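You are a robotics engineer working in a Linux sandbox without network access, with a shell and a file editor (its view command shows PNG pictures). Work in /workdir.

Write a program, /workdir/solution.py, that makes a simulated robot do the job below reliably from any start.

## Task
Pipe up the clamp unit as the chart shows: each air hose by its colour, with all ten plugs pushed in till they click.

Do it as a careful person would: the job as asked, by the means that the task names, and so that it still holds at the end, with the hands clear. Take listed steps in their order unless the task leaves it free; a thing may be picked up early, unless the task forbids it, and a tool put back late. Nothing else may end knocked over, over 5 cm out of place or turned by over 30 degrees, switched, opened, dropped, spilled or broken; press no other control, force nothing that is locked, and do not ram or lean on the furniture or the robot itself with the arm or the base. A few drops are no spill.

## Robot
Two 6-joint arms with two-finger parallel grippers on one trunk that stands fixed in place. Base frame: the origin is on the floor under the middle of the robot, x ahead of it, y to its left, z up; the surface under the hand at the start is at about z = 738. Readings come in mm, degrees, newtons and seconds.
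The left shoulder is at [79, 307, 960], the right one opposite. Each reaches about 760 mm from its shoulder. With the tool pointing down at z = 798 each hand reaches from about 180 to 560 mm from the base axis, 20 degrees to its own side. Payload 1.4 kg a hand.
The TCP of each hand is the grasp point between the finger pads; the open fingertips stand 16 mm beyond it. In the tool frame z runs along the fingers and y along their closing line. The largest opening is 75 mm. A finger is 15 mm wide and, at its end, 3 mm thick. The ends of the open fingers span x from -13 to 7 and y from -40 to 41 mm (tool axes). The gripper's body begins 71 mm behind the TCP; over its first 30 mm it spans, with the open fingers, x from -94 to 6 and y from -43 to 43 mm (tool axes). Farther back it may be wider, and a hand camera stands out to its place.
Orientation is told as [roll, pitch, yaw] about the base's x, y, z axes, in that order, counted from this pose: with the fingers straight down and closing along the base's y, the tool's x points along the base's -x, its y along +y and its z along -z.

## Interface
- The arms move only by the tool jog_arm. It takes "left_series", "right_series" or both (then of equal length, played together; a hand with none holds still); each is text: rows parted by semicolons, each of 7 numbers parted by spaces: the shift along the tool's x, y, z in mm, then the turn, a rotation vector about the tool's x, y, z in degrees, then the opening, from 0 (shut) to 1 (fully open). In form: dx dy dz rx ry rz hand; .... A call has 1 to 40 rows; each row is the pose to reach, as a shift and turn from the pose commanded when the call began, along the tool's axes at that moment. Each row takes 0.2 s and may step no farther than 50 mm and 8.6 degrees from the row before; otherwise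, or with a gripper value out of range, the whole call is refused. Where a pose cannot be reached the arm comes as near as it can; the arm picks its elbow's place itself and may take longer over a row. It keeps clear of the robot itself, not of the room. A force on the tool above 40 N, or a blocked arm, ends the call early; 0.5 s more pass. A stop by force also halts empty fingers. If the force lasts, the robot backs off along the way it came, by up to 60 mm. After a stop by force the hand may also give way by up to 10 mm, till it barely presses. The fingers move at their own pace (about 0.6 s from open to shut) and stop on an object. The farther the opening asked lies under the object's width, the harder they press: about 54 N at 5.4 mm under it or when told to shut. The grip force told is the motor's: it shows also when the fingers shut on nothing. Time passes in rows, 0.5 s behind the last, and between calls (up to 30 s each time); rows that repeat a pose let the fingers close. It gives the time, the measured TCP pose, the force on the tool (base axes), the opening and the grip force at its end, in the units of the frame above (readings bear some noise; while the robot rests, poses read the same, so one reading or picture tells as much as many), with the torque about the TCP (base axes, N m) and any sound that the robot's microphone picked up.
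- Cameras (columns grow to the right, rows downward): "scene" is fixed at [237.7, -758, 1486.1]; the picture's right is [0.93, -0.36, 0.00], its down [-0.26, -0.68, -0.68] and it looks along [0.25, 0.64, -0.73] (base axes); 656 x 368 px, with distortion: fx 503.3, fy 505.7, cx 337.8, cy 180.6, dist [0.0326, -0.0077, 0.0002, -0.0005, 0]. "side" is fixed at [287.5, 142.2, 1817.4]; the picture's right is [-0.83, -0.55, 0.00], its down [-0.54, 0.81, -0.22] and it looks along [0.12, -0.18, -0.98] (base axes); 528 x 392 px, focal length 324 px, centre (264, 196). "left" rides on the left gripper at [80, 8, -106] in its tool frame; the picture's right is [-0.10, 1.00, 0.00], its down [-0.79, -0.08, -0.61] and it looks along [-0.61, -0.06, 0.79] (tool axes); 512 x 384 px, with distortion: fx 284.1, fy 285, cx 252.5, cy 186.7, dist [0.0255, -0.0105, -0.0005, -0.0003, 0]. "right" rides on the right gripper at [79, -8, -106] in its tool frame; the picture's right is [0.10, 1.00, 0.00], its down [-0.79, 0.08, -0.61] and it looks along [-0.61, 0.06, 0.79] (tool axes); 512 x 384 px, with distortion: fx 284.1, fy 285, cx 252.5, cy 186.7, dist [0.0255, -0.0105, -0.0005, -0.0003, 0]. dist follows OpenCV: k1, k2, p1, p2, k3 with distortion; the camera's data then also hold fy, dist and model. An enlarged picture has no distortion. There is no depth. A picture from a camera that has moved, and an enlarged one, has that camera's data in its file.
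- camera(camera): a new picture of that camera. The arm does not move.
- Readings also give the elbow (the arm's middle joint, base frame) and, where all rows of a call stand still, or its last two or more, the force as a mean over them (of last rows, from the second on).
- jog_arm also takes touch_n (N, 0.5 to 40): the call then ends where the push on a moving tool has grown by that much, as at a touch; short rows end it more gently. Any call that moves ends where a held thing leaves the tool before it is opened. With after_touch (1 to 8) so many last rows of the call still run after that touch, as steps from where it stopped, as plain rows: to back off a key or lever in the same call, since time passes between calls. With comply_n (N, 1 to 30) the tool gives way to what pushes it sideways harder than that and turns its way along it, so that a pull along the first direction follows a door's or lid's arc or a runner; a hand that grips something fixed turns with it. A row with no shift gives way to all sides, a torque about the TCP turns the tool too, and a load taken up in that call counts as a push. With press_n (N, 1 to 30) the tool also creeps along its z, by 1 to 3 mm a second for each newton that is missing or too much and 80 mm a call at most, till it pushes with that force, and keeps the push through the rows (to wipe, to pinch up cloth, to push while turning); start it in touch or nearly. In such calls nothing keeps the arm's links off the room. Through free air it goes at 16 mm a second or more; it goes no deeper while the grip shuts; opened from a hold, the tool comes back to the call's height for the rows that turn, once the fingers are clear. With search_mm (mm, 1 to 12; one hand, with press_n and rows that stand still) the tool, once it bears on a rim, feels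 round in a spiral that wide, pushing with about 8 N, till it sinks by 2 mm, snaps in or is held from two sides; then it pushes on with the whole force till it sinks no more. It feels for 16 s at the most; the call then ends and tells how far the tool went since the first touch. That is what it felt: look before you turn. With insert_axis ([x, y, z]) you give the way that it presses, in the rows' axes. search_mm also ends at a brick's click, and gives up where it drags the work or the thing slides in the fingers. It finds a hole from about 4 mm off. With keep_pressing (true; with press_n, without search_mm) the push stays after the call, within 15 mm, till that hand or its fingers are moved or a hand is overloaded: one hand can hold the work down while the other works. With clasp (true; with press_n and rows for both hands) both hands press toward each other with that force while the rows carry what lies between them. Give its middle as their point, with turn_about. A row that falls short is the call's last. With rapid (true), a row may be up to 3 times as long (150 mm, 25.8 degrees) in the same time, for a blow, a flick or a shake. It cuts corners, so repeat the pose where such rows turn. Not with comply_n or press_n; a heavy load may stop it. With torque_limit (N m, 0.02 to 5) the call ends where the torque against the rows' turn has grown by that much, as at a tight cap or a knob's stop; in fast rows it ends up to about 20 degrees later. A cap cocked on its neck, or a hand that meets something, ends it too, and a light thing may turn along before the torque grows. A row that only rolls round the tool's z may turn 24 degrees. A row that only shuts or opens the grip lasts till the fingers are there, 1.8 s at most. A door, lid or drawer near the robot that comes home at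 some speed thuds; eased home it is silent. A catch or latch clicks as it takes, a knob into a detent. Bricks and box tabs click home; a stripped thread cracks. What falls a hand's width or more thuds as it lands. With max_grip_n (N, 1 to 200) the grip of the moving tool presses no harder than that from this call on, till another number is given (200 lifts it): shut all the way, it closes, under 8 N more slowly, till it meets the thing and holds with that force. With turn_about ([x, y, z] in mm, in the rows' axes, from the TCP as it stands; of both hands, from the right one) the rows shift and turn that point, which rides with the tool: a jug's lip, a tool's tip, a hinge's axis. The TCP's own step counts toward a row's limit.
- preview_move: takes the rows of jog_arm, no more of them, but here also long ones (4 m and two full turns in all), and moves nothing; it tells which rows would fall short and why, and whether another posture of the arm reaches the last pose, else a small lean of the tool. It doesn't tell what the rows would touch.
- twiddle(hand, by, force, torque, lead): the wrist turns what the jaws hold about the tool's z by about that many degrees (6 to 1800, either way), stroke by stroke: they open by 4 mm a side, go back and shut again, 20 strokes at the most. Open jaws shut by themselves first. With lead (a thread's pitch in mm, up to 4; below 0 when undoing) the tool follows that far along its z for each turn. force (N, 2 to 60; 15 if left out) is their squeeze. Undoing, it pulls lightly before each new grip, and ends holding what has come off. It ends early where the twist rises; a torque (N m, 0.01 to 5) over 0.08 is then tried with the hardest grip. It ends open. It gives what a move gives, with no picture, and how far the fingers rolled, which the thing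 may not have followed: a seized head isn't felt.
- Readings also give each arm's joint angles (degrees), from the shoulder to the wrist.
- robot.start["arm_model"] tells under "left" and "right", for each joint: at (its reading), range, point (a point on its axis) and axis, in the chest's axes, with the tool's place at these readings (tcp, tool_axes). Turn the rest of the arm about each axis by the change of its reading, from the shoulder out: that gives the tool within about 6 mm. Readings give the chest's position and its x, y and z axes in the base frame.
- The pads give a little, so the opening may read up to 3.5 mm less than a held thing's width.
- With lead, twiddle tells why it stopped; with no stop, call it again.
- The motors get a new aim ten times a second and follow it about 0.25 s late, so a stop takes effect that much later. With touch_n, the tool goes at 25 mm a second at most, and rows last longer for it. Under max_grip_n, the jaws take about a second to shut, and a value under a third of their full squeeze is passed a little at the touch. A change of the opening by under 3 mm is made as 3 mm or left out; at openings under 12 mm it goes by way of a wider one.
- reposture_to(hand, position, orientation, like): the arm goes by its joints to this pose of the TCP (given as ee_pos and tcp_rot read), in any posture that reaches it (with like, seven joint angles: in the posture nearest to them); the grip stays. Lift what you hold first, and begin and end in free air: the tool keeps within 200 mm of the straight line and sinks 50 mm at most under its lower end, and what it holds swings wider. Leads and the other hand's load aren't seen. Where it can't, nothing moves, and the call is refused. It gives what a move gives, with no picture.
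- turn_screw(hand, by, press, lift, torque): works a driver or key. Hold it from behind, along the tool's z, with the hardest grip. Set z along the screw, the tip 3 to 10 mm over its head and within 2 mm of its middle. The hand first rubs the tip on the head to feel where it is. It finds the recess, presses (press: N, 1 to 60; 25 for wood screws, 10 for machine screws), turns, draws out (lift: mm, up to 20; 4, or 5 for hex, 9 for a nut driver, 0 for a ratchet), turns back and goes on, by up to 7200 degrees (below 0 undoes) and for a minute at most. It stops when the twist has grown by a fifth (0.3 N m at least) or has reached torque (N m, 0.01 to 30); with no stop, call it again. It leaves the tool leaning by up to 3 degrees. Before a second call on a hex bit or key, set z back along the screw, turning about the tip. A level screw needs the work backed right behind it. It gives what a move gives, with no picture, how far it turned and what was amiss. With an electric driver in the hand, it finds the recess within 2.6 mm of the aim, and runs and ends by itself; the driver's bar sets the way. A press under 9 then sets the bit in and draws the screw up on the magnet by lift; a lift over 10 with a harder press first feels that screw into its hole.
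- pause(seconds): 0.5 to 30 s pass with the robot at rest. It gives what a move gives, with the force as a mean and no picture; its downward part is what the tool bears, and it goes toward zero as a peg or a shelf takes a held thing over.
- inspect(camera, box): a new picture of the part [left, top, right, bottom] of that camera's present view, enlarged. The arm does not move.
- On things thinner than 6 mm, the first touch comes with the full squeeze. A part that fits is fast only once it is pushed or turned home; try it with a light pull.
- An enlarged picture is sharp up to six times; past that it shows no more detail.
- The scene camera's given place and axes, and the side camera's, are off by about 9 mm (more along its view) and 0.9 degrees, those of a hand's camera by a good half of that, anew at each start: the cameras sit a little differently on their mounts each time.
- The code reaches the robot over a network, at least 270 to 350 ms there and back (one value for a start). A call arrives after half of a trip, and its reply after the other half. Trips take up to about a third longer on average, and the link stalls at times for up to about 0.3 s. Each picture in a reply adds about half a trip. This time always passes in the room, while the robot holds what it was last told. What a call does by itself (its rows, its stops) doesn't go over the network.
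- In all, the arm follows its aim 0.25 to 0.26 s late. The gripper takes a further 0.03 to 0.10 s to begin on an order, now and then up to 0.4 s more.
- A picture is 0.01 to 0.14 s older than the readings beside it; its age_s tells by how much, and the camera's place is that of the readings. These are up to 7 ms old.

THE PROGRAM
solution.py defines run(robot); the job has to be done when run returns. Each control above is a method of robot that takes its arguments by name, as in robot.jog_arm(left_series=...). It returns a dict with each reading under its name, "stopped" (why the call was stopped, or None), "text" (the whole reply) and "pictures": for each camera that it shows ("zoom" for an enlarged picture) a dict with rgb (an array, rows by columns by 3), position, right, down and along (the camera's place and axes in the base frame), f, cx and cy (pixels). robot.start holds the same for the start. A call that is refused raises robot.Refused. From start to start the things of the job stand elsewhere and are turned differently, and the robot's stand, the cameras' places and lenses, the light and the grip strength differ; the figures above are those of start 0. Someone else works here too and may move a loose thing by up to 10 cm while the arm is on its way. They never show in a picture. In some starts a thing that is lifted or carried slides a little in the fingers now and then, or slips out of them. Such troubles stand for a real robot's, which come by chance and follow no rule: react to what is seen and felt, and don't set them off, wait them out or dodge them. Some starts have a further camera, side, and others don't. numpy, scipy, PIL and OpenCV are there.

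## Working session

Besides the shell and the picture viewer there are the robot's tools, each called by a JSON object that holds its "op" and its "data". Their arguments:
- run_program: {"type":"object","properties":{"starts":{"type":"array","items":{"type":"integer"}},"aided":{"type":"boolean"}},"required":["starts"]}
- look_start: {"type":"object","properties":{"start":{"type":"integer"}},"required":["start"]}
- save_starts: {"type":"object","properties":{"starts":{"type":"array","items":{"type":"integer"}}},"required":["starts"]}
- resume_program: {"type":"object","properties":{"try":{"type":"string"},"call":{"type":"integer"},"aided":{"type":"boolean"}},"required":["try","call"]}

Start 0 reads:
time_s: 0.0
left_ee_pos: [297.2, 402.5, 963.4]
left_tcp_rot: [0.3, 1.3, 0.9]
left_wrist_force: [0.0, 0.8, 0.2]
left_ft_torque: [-0.01, 0.02, -0.01]
left_grip_width: 75.0
left_grip_force: 0.0
left_joint angles: [-19.8, 7.1, 0.0, 101.0, 73.0, 90.7, -18.9]
left_elbow: [110.0, 317.9, 1222.1]
right_ee_pos: [309.4, -279.3, 963.5]
right_tcp_rot: [0.4, 0.2, 0.4]
right_wrist_force: [0.8, -0.6, -0.3]
right_ft_torque: [-0.01, -0.02, 0.04]
right_grip_width: 75.0
right_grip_force: 0.0
right_joint angles: [3.8, 5.1, 0.0, 103.0, 72.1, 89.6, 3.4]
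right_elbow: [103.2, -296.9, 1223.1]
chest position: [0.1, 0.1, 960.2]
chest axes: [[1.0, 0.0, 0.0], [0.0, 1.0, 0.0], [0.0, 0.0, 1.0]]
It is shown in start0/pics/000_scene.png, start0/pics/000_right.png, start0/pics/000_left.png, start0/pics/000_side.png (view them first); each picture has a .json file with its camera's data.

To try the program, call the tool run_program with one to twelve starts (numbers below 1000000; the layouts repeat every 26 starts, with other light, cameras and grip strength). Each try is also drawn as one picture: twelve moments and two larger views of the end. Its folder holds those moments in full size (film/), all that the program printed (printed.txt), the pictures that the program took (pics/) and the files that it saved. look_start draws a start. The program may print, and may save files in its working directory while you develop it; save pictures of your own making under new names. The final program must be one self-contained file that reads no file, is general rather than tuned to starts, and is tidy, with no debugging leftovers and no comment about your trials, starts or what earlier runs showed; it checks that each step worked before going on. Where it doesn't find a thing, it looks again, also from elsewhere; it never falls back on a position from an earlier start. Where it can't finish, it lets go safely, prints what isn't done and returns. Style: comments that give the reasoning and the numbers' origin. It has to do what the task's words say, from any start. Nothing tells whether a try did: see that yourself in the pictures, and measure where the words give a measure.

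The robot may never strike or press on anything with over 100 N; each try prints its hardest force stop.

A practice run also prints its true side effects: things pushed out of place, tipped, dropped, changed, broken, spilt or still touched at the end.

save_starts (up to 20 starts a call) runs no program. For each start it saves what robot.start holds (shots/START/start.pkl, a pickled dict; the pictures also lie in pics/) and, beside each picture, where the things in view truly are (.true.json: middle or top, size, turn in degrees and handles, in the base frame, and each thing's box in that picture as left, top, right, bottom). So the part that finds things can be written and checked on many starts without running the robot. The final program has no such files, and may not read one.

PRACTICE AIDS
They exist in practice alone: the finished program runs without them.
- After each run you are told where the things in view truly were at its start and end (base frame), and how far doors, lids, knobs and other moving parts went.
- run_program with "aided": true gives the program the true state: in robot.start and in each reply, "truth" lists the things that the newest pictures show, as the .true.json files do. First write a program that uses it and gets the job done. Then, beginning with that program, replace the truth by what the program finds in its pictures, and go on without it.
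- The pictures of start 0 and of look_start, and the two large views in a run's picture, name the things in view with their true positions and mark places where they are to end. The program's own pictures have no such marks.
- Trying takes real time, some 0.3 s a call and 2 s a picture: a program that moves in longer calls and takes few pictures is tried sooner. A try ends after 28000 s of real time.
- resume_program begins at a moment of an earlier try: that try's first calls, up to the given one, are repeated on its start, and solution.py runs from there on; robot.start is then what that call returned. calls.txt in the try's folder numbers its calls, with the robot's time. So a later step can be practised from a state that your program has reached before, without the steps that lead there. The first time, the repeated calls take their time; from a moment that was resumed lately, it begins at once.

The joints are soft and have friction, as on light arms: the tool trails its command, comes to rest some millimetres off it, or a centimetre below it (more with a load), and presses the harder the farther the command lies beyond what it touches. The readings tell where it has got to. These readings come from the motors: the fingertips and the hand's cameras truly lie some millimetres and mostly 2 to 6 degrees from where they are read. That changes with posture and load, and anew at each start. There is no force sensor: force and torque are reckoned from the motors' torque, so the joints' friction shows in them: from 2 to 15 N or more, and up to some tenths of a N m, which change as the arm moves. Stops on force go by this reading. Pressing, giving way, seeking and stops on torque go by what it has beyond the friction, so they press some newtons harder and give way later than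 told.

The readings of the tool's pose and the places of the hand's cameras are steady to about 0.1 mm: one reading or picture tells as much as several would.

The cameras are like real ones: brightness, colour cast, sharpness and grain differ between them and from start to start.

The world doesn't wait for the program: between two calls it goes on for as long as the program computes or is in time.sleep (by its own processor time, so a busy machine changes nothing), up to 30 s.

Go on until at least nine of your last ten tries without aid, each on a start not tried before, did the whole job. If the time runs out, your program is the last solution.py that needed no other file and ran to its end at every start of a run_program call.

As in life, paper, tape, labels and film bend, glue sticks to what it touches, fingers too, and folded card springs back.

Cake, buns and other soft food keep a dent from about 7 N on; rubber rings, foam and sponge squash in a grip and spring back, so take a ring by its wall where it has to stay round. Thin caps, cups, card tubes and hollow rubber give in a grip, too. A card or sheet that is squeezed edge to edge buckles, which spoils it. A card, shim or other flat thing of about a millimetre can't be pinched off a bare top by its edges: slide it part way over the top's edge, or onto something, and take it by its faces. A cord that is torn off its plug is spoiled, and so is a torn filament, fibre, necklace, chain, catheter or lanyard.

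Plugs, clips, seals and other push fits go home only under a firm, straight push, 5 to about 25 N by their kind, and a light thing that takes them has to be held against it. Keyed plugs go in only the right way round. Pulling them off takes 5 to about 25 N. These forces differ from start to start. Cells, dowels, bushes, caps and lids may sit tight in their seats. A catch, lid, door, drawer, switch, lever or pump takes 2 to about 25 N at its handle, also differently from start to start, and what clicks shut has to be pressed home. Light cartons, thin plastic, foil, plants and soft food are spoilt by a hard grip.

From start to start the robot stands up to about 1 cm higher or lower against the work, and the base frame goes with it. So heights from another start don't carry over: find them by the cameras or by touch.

```bash
cd /workdir; ls -laR . | head -50; cat start0/pics/*.json; nproc; free -g; python3 -V
```

```text
.:
total 16
drwxr-xr-x  4 agent agent 4096 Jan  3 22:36 .
drwxr-xr-x 22 root  root  4096 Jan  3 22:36 ..
drwxr-xr-x  2 agent agent 4096 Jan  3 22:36 pics
drwxr-xr-x  3 agent agent 4096 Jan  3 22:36 start0

./pics:
total 8
drwxr-xr-x 2 agent agent 4096 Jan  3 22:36 .
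drwxr-xr-x 4 agent agent 4096 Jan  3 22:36 ..

./start0:
total 12
drwxr-xr-x 3 agent agent 4096 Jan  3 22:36 .
drwxr-xr-x 4 agent agent 4096 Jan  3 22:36 ..
drwxr-xr-x 2 agent agent 4096 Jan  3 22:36 pics

./start0/pics:
total 1324
drwxr-xr-x 2 agent agent   4096 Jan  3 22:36 .
drwxr-xr-x 3 agent agent   4096 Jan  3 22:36 ..
-rw-r--r-- 1 agent agent    276 Jan  1  1970 000_left.json
-rw-r--r-- 1 agent agent 263244 Jan  1  1970 000_left.png
-rw-r--r-- 1 agent agent    273 Jan  1  1970 000_right.json
-rw-r--r-- 1 agent agent 295249 Jan  1  1970 000_right.png
-rw-r--r-- 1 agent agent    276 Jan  1  1970 000_scene.json
-rw-r--r-- 1 agent agent 419979 Jan  1  1970 000_scene.png
-rw-r--r-- 1 agent agent    196 Jan  1  1970 000_side.json
-rw-r--r-- 1 agent agent 341300 Jan  1  1970 000_side.png
{"position": [219.0, 408.6, 1070.1], "right": [0.081, 0.9968, 0.0028], "down": [0.8018, -0.0669, 0.5939], "along": [0.5921, -0.0458, -0.8045], "f": 284.1, "cx": 252.5, "cy": 186.7, "fy": 285.0, "dist": [0.0255, -0.0105, -0.0005, -0.0003, 0], "model": "radial", "age_s": 0.022}{"position": [231.2, -287.2, 1070.7], "right": [-0.1053, 0.9944, 0.0074], "down": [0.7892, 0.0791, 0.609], "along": [0.605, 0.07, -0.7932], "f": 284.1, "cx": 252.5, "cy": 186.7, "fy": 285.0, "dist": [0.0255, -0.0105, -0.0005, -0.0003, 0], "model": "radial", "age_s": 0.025}{"position": [237.7, -758.0, 1486.1], "right": [0.9329, -0.3602, 0.0], "down": [-0.2634, -0.6821, -0.6822], "along": [0.2458, 0.6364, -0.7312], "f": 503.3, "cx": 337.8, "cy": 180.6, "fy": 505.7, "dist": [0.0326, -0.0077, 0.0002, -0.0005, 0], "model": "radial", "age_s": 0.022}{"position": [287.5, 142.2, 1817.4], "right": [-0.8343, -0.5514, 0.0], "down": [-0.5384, 0.8146, -0.2158], "along": [0.119, -0.1801, -0.9764], "f": 323.8, "cx": 264.0, "cy": 196.0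, "age_s": 0.028}2
               total        used        free      shared  buff/cache   available
Mem:               3           0           3           0           0           3
Swap:              0           0           0
Python 3.13.15
```

View /workdir/start0/pics/000_scene.png

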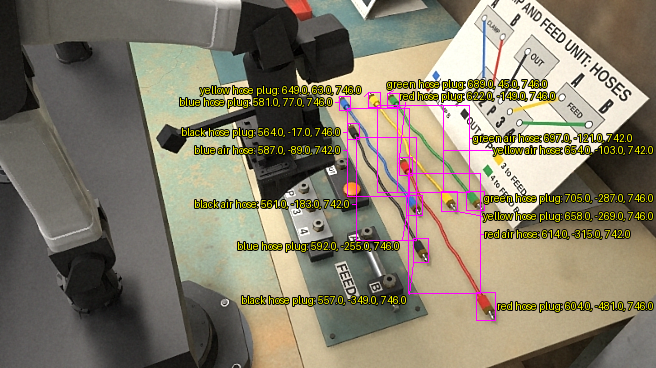

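View /workdir/start0/pics/000_right.png

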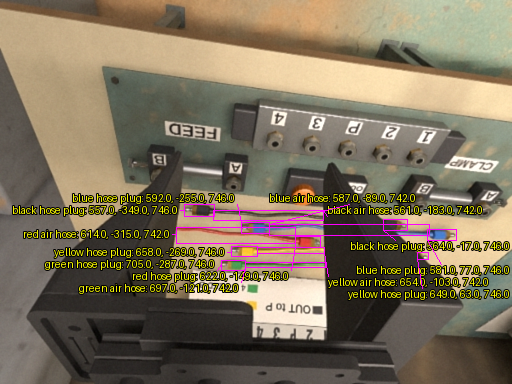

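View /workdir/start0/pics/000_left.png

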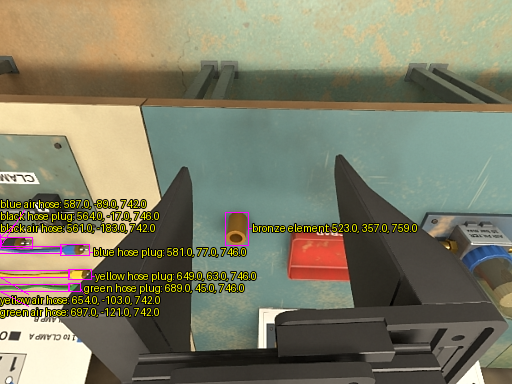

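View /workdir/start0/pics/000_side.png

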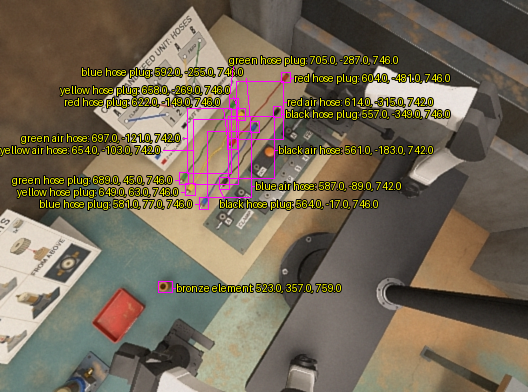

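{"op": "save_starts", "data": {"starts": [0,1,2,3,4,5,6,7,8,9,10,11,12]}}

```text
shots/0: start.pkl, pics/000_scene.true.json, pics/000_right.true.json, pics/000_left.true.json, pics/000_side.true.json
shots/1: start.pkl, pics/000_scene.true.json, pics/000_right.true.json, pics/000_left.true.json, pics/000_side.true.json
shots/2: start.pkl, pics/000_scene.true.json, pics/000_right.true.json, pics/000_left.true.json, pics/000_side.true.json
shots/3: start.pkl, pics/000_scene.true.json, pics/000_right.true.json, pics/000_left.true.json, pics/000_side.true.json
shots/4: start.pkl, pics/000_scene.true.json, pics/000_right.true.json, pics/000_left.true.json, pics/000_side.true.json
shots/5: start.pkl, pics/000_scene.true.json, pics/000_right.true.json, pics/000_left.true.json, pics/000_side.true.json
shots/6: start.pkl, pics/000_scene.true.json, pics/000_right.true.json, pics/000_left.true.json, pics/000_side.true.json
shots/7: start.pkl, pics/000_scene.true.json, pics/000_right.true.json, pics/000_left.true.json, pics/000_side.true.json
shots/8: start.pkl, pics/000_scene.true.json, pics/000_right.true.json, pics/000_left.true.json, pics/000_side.true.json
shots/9: start.pkl, pics/000_scene.true.json, pics/000_right.true.json, pics/000_left.true.json, pics/000_side.true.json
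shots/10: start.pkl, pics/000_scene.true.json, pics/000_right.true.json, pics/000_left.true.json, pics/000_side.true.json
shots/11: start.pkl, pics/000_scene.true.json, pics/000_right.true.json, pics/000_left.true.json, pics/000_side.true.json
shots/12: start.pkl, pics/000_scene.true.json, pics/000_right.true.json, pics/000_left.true.json, pics/000_side.true.json
```

{"op": "save_starts", "data": {"starts": [13,14,15,16,17,18,19,20,21,22,23,24,25]}}

```text
shots/13: start.pkl, pics/000_scene.true.json, pics/000_right.true.json, pics/000_left.true.json, pics/000_side.true.json
shots/14: start.pkl, pics/000_scene.true.json, pics/000_right.true.json, pics/000_left.true.json, pics/000_side.true.json
shots/15: start.pkl, pics/000_scene.true.json, pics/000_right.true.json, pics/000_left.true.json, pics/000_side.true.json
shots/16: start.pkl, pics/000_scene.true.json, pics/000_right.true.json, pics/000_left.true.json, pics/000_side.true.json
shots/17: start.pkl, pics/000_scene.true.json, pics/000_right.true.json, pics/000_left.true.json, pics/000_side.true.json
shots/18: start.pkl, pics/000_scene.true.json, pics/000_right.true.json, pics/000_left.true.json, pics/000_side.true.json
shots/19: start.pkl, pics/000_scene.true.json, pics/000_right.true.json, pics/000_left.true.json, pics/000_side.true.json
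shots/20: start.pkl, pics/000_scene.true.json, pics/000_right.true.json, pics/000_left.true.json, pics/000_side.true.json
shots/21: start.pkl, pics/000_scene.true.json, pics/000_right.true.json, pics/000_left.true.json, pics/000_side.true.json
shots/22: start.pkl, pics/000_scene.true.json, pics/000_right.true.json, pics/000_left.true.json, pics/000_side.true.json
shots/23: start.pkl, pics/000_scene.true.json, pics/000_right.true.json, pics/000_left.true.json, pics/000_side.true.json
shots/24: start.pkl, pics/000_scene.true.json, pics/000_right.true.json, pics/000_left.true.json, pics/000_side.true.json
shots/25: start.pkl, pics/000_scene.true.json, pics/000_right.true.json, pics/000_left.true.json, pics/000_side.true.json
```

```bash
cd /workdir; ls -R shots/0; cat shots/0/pics/000_scene.true.json; echo; python3 -c "
import pickle
s=pickle.load(open('shots/0/start.pkl','rb'))
for k,v in s.items():
    if k=='pictures':
        for c,p in v.items():
            print(c,{a:(b if a!='rgb' else b.shape) for a,b in p.items()})
    else: print(k,repr(v))
"; pip list 2>/dev/null
```

```text
shots/0:
pics
start.pkl

shots/0/pics:
000_left.json
000_left.png
000_left.true.json
000_right.json
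000_right.png
000_right.true.json
000_scene.json
000_scene.png
000_scene.true.json
000_side.json
000_side.png
000_side.true.json
{"time_s": 0.0, "things": [{"name": "black air hose", "centre": [561.0, -183.0, 742.0], "corners": [[558.0, -323.0, 746.0], [558.0, -323.0, 746.0], [563.0, -43.0, 746.0], [563.0, -43.0, 746.0]], "top_z": 746.0, "box": [356, 137, 416, 240]}, {"name": "black hose plug", "centre": [564.0, -17.0, 746.0], "size": [16.0, 18.0, 40.0], "yaw": -11.0, "tilt": 90, "foot_top_z": [738.0, 753.0], "box": [347, 123, 359, 139]}, {"name": "black hose plug", "centre": [557.0, -349.0, 746.0], "size": [16.0, 18.0, 40.0], "yaw": -14.0, "tilt": 90, "foot_top_z": [738.0, 753.0], "box": [413, 238, 428, 262]}, {"name": "blue air hose", "centre": [587.0, -89.0, 742.0], "corners": [[591.0, -229.0, 746.0], [591.0, -229.0, 746.0], [582.0, 51.0, 746.0], [582.0, 51.0, 746.0]], "top_z": 746.0, "box": [347, 108, 409, 196]}, {"name": "blue hose plug", "centre": [581.0, 77.0, 746.0], "size": [16.0, 18.0, 40.0], "yaw": -7.0, "tilt": 90, "foot_top_z": [738.0, 753.0], "box": [339, 96, 350, 110]}, {"name": "blue hose plug", "centre": [592.0, -255.0, 746.0], "size": [16.0, 18.0, 40.0], "yaw": -8.0, "tilt": 90, "foot_top_z": [738.0, 753.0], "box": [406, 195, 422, 215]}, {"name": "red air hose", "centre": [614.0, -315.0, 742.0], "corners": [[606.0, -455.0, 746.0], [606.0, -455.0, 746.0], [621.0, -175.0, 746.0], [621.0, -175.0, 746.0]], "top_z": 746.0, "box": [408, 173, 480, 293]}, {"name": "red hose plug", "centre": [622.0, -149.0, 746.0], "size": [16.0, 18.0, 40.0], "yaw": -13.0, "tilt": 90, "foot_top_z": [738.0, 753.0], "box": [399, 157, 412, 175]}, {"name": "red hose plug", "centre": [604.0, -481.0, 746.0], "size": [16.0, 18.0, 40.0], "yaw": -14.0, "tilt": 90, "foot_top_z": [738.0, 753.0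], "box": [476, 292, 495, 320]}, {"name": "yellow air hose", "centre": [654.0, -103.0, 742.0], "corners": [[658.0, -243.0, 746.0], [658.0, -243.0, 746.0], [649.0, 37.0, 746.0], [649.0, 37.0, 746.0]], "top_z": 746.0, "box": [377, 105, 443, 192]}, {"name": "yellow hose plug", "centre": [649.0, 63.0, 746.0], "size": [16.0, 18.0, 40.0], "yaw": -4.0, "tilt": 90, "foot_top_z": [738.0, 753.0], "box": [368, 92, 380, 107]}, {"name": "yellow hose plug", "centre": [658.0, -269.0, 746.0], "size": [16.0, 18.0, 40.0], "yaw": -7.0, "tilt": 90, "foot_top_z": [738.0, 753.0], "box": [441, 191, 457, 211]}, {"name": "green air hose", "centre": [697.0, -121.0, 742.0], "corners": [[704.0, -261.0, 746.0], [704.0, -261.0, 746.0], [690.0, 19.0, 746.0], [690.0, 19.0, 746.0]], "top_z": 746.0, "box": [397, 105, 469, 192]}, {"name": "green hose plug", "centre": [689.0, 45.0, 746.0], "size": [16.0, 18.0, 40.0], "yaw": -7.0, "tilt": 90, "foot_top_z": [738.0, 753.0], "box": [387, 93, 399, 107]}, {"name": "green hose plug", "centre": [705.0, -287.0, 746.0], "size": [16.0, 18.0, 40.0], "yaw": -11.0, "tilt": 90, "foot_top_z": [738.0, 753.0], "box": [466, 191, 484, 210]}, {"name": "bronze element", "centre": [523.0, 357.0, 759.0], "size": [30.0, 29.0, 42.0], "yaw": -93.0, "tilt": 0, "foot_top_z": [738.0, 780.0]}]}
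stopped None
text 'time_s: 0.0\nleft_ee_pos: [297.2, 402.5, 963.4]\nleft_tcp_rot: [0.3, 1.3, 0.9]\nleft_wrist_force: [0.0, 0.8, 0.2]\nleft_ft_torque: [-0.01, 0.02, -0.01]\nleft_grip_width: 75.0\nleft_grip_force: 0.0\nleft_joint angles: [-19.8, 7.1, 0.0, 101.0, 73.0, 90.7, -18.9]\nleft_elbow: [110.0, 317.9, 1222.1]\nright_ee_pos: [309.4, -279.3, 963.5]\nright_tcp_rot: [0.4, 0.2, 0.4]\nright_wrist_force: [0.8, -0.6, -0.3]\nright_ft_torque: [-0.01, -0.02, 0.04]\nright_grip_width: 75.0\nright_grip_force: 0.0\nright_joint angles: [3.8, 5.1, 0.0, 103.0, 72.1, 89.6, 3.4]\nright_elbow: [103.2, -296.9, 1223.1]\nchest position: [0.1, 0.1, 960.2]\nchest axes: [[1.0, 0.0, 0.0], [0.0, 1.0, 0.0], [0.0, 0.0, 1.0]]'
time_s 0.0
left_ee_pos [297.2, 402.5, 963.4]
left_tcp_rot [0.3, 1.3, 0.9]
left_wrist_force [0.0, 0.8, 0.2]
left_ft_torque [-0.01, 0.02, -0.01]
left_grip_width 75.0
left_grip_force 0.0
left_joint angles [-19.8, 7.1, 0.0, 101.0, 73.0, 90.7, -18.9]
left_elbow [110.0, 317.9, 1222.1]
right_ee_pos [309.4, -279.3, 963.5]
right_tcp_rot [0.4, 0.2, 0.4]
right_wrist_force [0.8, -0.6, -0.3]
right_ft_torque [-0.01, -0.02, 0.04]
right_grip_width 75.0
right_grip_force 0.0
right_joint angles [3.8, 5.1, 0.0, 103.0, 72.1, 89.6, 3.4]
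right_elbow [103.2, -296.9, 1223.1]
chest position [0.1, 0.1, 960.2]
chest axes [[1.0, 0.0, 0.0], [0.0, 1.0, 0.0], [0.0, 0.0, 1.0]]
scene {'position': array([ 237.7, -758. , 1486.1]), 'right': array([ 0.9329, -0.3602,  0.    ]), 'down': array([-0.2634, -0.6821, -0.6822]), 'along': array([ 0.2458,  0.6364, -0.7312]), 'f': 503.3, 'cx': 337.8, 'cy': 180.6, 'fy': 505.7, 'dist': array([ 0.0326, -0.0077,  0.0002, -0.0005,  0.    ]), 'model': 'radial', 'age_s': 0.022, 'rgb': (368, 656, 3)}
right {'position': array([ 231.2, -287.2, 1070.7]), 'right': array([-0.1053,  0.9944,  0.0074]), 'down': array([0.7892, 0.0791, 0.609 ]), 'along': array([ 0.605 ,  0.07  , -0.7932]), 'f': 284.1, 'cx': 252.5, 'cy': 186.7, 'fy': 285.0, 'dist': array([ 0.0255, -0.0105, -0.0005, -0.0003,  0.    ]), 'model': 'radial', 'age_s': 0.025, 'rgb': (384, 512, 3)}
left {'position': array([ 219. ,  408.6, 1070.1]), 'right': array([0.081 , 0.9968, 0.0028]), 'down': array([ 0.8018, -0.0669,  0.5939]), 'along': array([ 0.5921, -0.0458, -0.8045]), 'f': 284.1, 'cx': 252.5, 'cy': 186.7, 'fy': 285.0, 'dist': array([ 0.0255, -0.0105, -0.0005, -0.0003,  0.    ]), 'model': 'radial', 'age_s': 0.022, 'rgb': (384, 512, 3)}
side {'position': array([ 287.5,  142.2, 1817.4]), 'right': array([-0.8343, -0.5514,  0.    ]), 'down': array([-0.5384,  0.8146, -0.2158]), 'along': array([ 0.119 , -0.1801, -0.9764]), 'f': 323.8, 'cx': 264.0, 'cy': 196.0, 'age_s': 0.028, 'rgb': (392, 528, 3)}
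arm_model {'left': {'at': [-19.79, 7.1, 0.0, 101.02, 72.99, 90.66, -18.87], 'range': [[-148.0, 173.0], [-88.0, 118.0], [0.0, 0.0], [2.0, 175.0], [-88.0, 88.0], [2.0, 178.0], [-118.0, 118.0]], 'point': [[60.0, 300.0, -40.9], [78.8, 306.7, 0.0], [78.8, 306.7, 0.0], [109.5, 317.8, 262.0], [346.2, 402.9, 242.8], [382.0, 415.9, 168.1], [344.1, 402.6, 133.5]], 'axis': [[0.0, 0.0, -1.0], [-0.3386, 0.9409, 0.0], [0.0, 0.0, 0.0], [-0.3386, 0.9409, 0.0], [-0.3386, 0.9409, 0.0], [0.9408, 0.3385, -0.0193], [0.0221, -0.0042, 0.9997]], 'slides': [False, False, False, False, False, False, False], 'tcp': [297.2, 402.5, 3.5], 'tool_axes': [[-0.9996, -0.0159, 0.022], [-0.0158, 0.9999, 0.0046], [-0.0221, 0.0042, -0.9997]]}, 'right': {'at': [3.85, 5.13, 0.0, 103.01, 72.07, 89.61, 3.44], 'range': [[-148.0, 173.0], [-88.0, 118.0], [0.0, 0.0], [2.0, 175.0], [-88.0, 88.0], [2.0, 178.0], [-118.0, 118.0]], 'point': [[60.0, -300.0, -40.9], [80.0, -298.6, 0.0], [80.0, -298.6, 0.0], [103.5, -297.0, 262.9], [354.4, -280.2, 243.7], [393.6, -277.6, 169.5], [354.0, -280.0, 134.4]], 'axis': [[0.0, 0.0, 1.0], [-0.0671, 0.9977, 0.0], [0.0, 0.0, 0.0], [-0.0671, 0.9977, 0.0], [-0.0671, 0.9977, 0.0], [-0.9977, -0.0671, 0.0036], [-0.004, 0.0065, -1.0]], 'slides': [False, False, False, False, False, False, False], 'tcp': [309.5, -279.4, 3.6], 'tool_axes': [[-1.0, -0.007, 0.004], [-0.007, 1.0, 0.0065], [-0.004, 0.0065, -1.0]]}}
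```

```bash
cd /workdir; mkdir -p v; cat > mont.py <<'E'
import sys,cv2,numpy as np
def mont(files,out,cols,scale=1.0,labels=None):
    ims=[cv2.imread(f) if isinstance(f,str) else f for f in files]
    ims=[cv2.resize(i,None,fx=scale,fy=scale,interpolation=cv2.INTER_CUBIC if scale>1 else cv2.INTER_AREA) for i in ims]
    h=max(i.shape[0] for i in ims);w=max(i.shape[1] for i in ims)
    rows=(len(ims)+cols-1)//cols
    M=np.zeros((rows*h,cols*w,3),np.uint8)
    for k,i in enumerate(ims):
        r,c=divmod(k,cols);M[r*h:r*h+i.shape[0],c*w:c*w+i.shape[1]]=i
        t=labels[k] if labels else (files[k][-28:] if isinstance(files[k],str) else str(k))
        cv2.putText(M,str(t),(c*w+3,r*h+12),0,0.4,(0,255,255),1)
    cv2.imwrite(out,M)
if __name__=='__main__':
    mont(sys.argv[4:],sys.argv[1],int(sys.argv[2]),float(sys.argv[3]))
E
python3 mont.py v/a.png 3 1 shots/{0,1,2,3,4,5,6,7,8}/pics/000_scene.png; python3 mont.py v/b.png 3 1 shots/{9,10,11,12,13,14,15,16,17}/pics/000_scene.png;python3 mont.py v/c.png 3 1 shots/{18,19,20,21,22,23,24,25}/pics/000_scene.png; python3 -c "import cv2,scipy,numpy;print(cv2.__version__,scipy.__version__,numpy.__version__)"; python3 -c "import torch"; python3 -c "import matplotlib"; which gcc g++; fc-list | head; find / -name "*.ttf" 2>/dev/null | head
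```

```text
4.12.0 1.16.1 2.3.5
  File "<string>", line 1, in <module>
    import torch
ModuleNotFoundError: No module named 'torch'
Traceback (most recent call last):
  File "<string>", line 1, in <module>
    import matplotlib
ModuleNotFoundError: No module named 'matplotlib'
which: no gcc in (/usr/local/sbin:/usr/local/bin:/usr/sbin:/usr/bin:/sbin:/bin)
which: no g++ in (/usr/local/sbin:/usr/local/bin:/usr/sbin:/usr/bin:/sbin:/bin)
bash: fc-list: command not found
```

View /workdir/v/a.png

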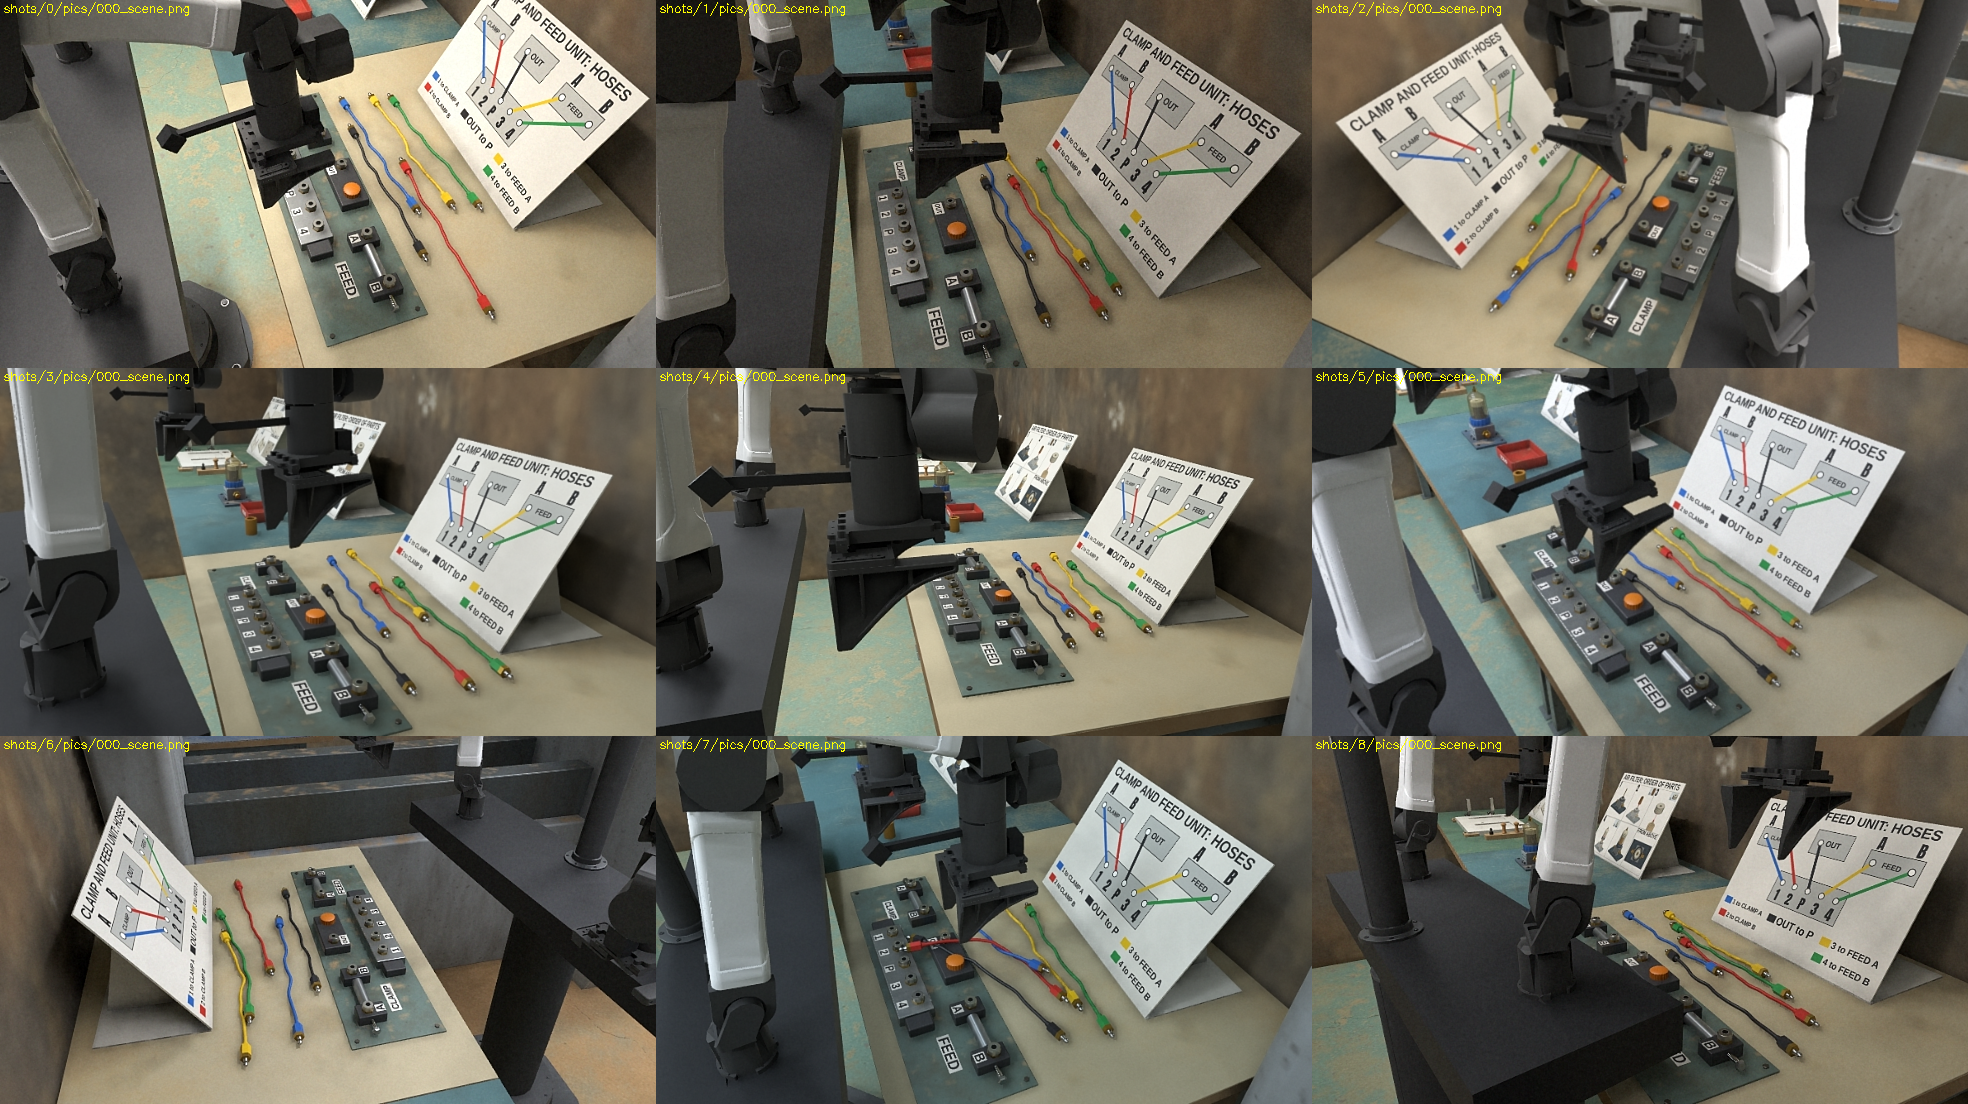

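View /workdir/v/b.png

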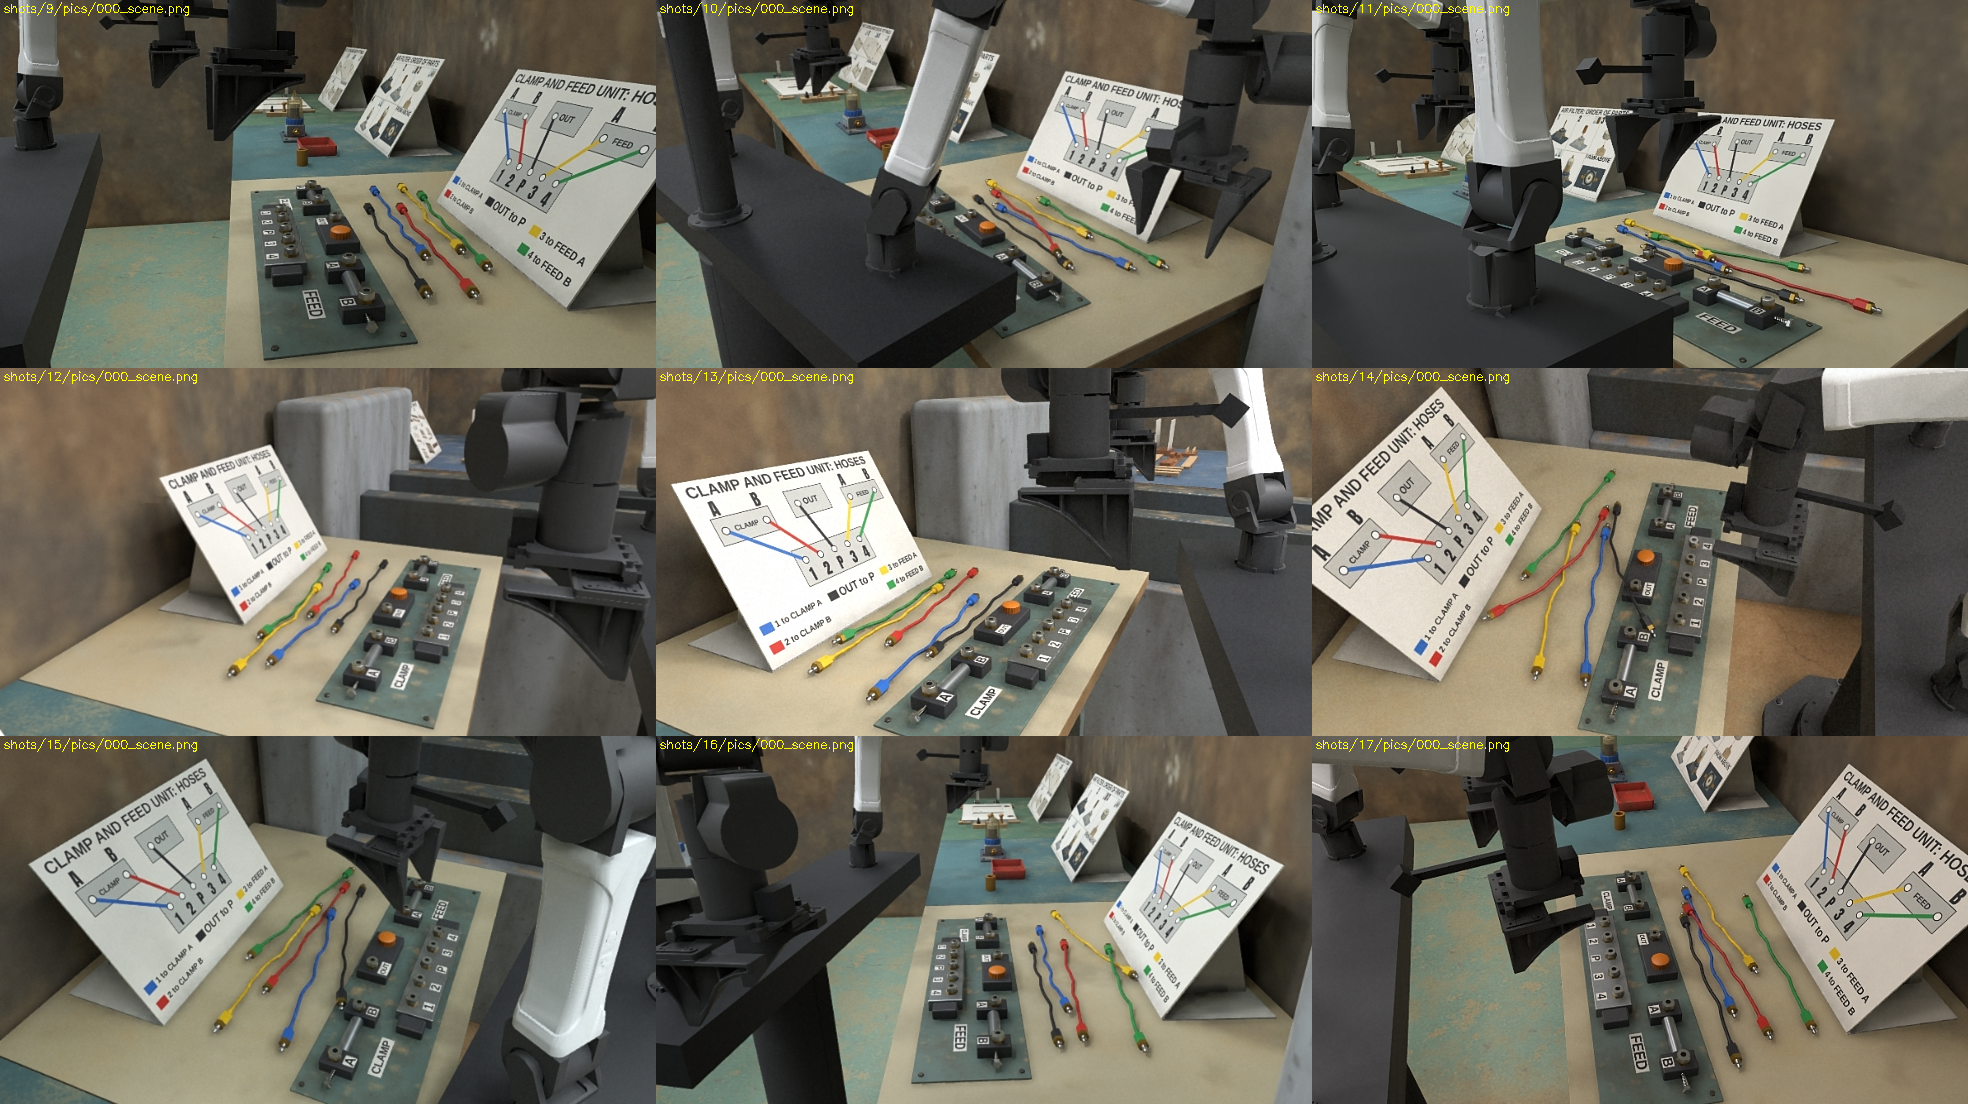

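View /workdir/v/c.png

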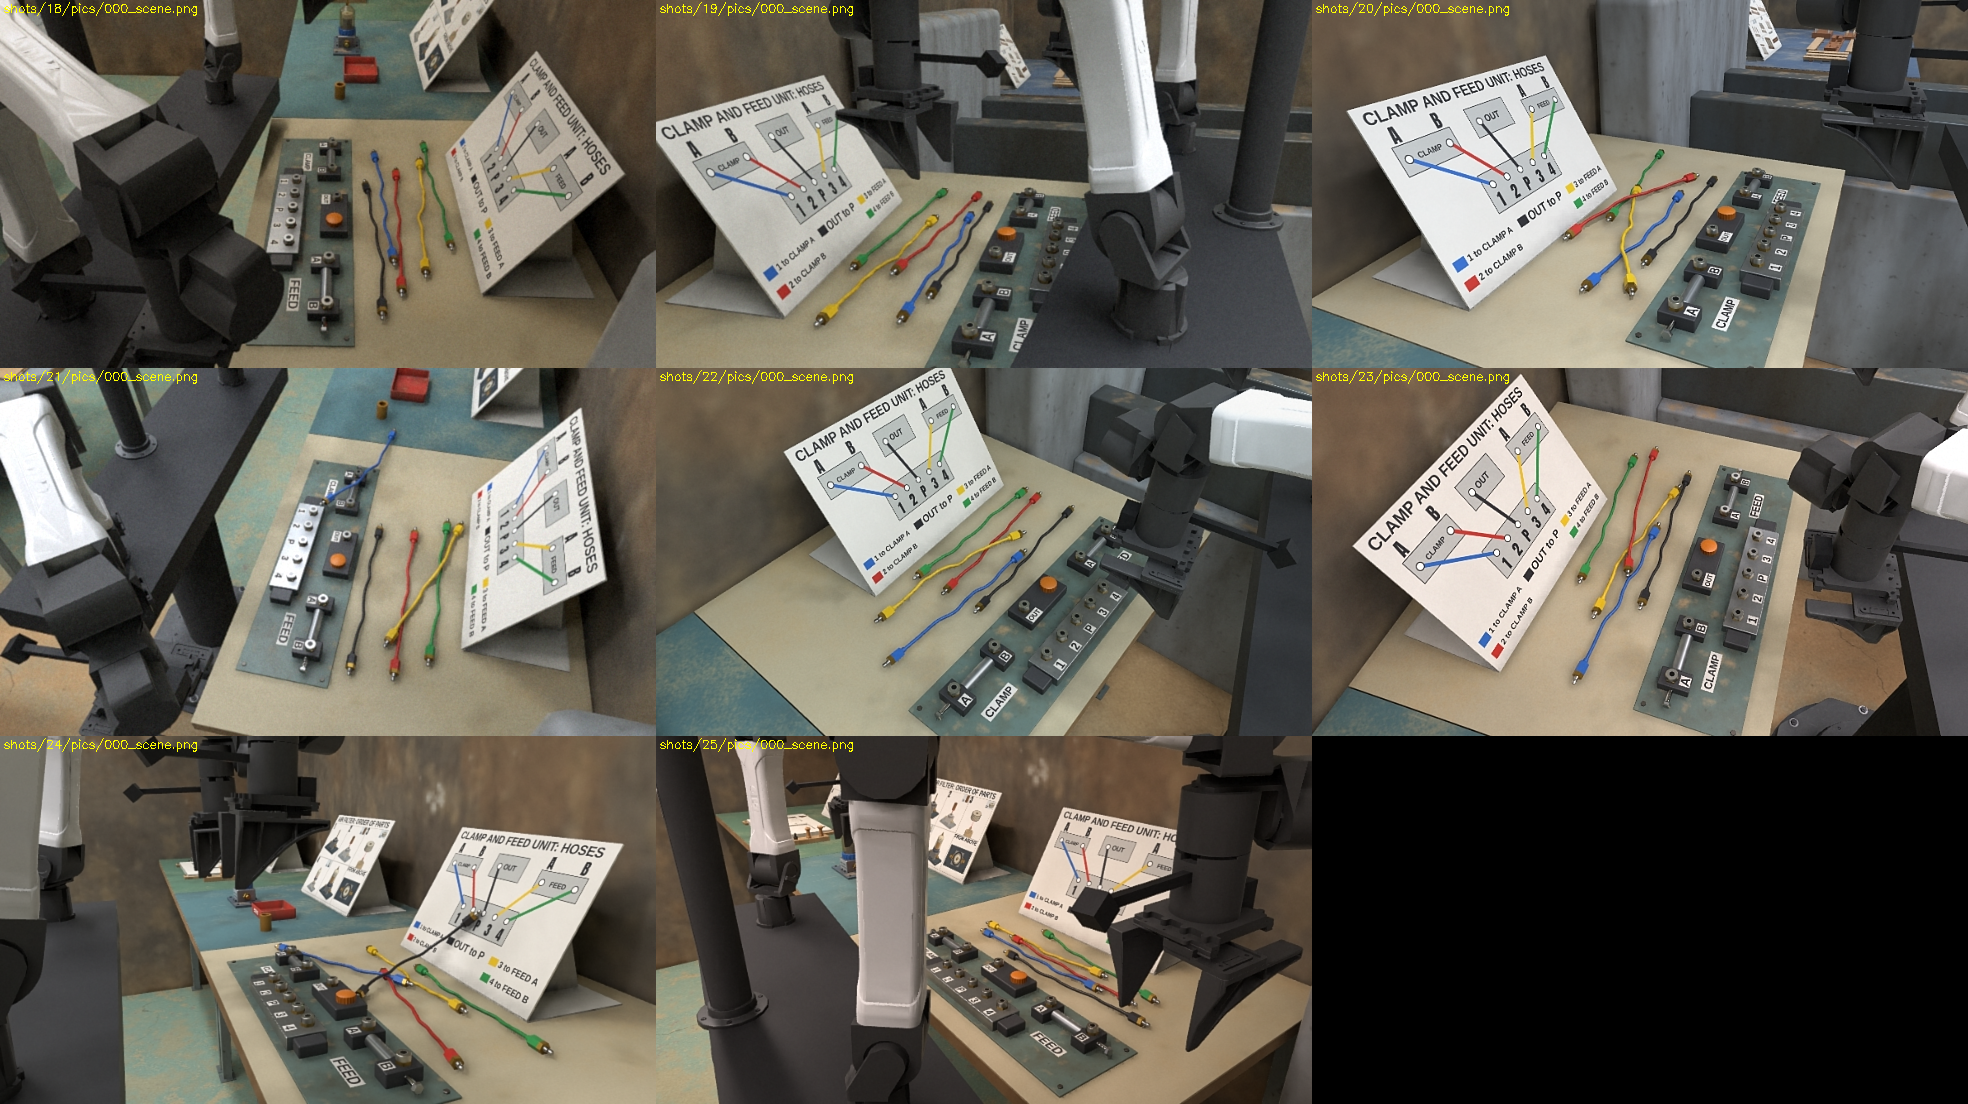

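```bash
cd /workdir; python3 -c "
import json,pickle,glob
for s in range(26):
    st=pickle.load(open(f'shots/{s}/start.pkl','rb'))
    T={}
    for f in glob.glob(f'shots/{s}/pics/*.true.json'):
        for t in json.load(open(f))['things']:
            T[(t['name'],tuple(t.get('centre',t.get('top',[]))))]=t
    print(s,'L',st['left_ee_pos'],'R',st['right_ee_pos'],st['right_tcp_rot'],'side' in st, st['right']['f'], sorted(set(k[0] for k in T if 'hose' not in k[0])))
    print('    ',' '.join('%s(%d,%d,%d|%d)'%(k[0][:3],*k[1],t['tilt']) for k,t in sorted(T.items()) if 'plug' in k[0]))
"; python3 mont.py v/a.png 4 1 shots/{0,1,2,3,4,5,6,7,14,21,24,25}/pics/000_right.png
```

```text
Traceback (most recent call last):
  File "<string>", line 9, in <module>
    print(s,'L',st['left_ee_pos'],'R',st['right_ee_pos'],st['right_tcp_rot'],'side' in st, st['right']['f'], sorted(set(k[0] for k in T if 'hose' not in k[0])))
                                                                                           ~~^^^^^^^^^
KeyError: 'right'
```

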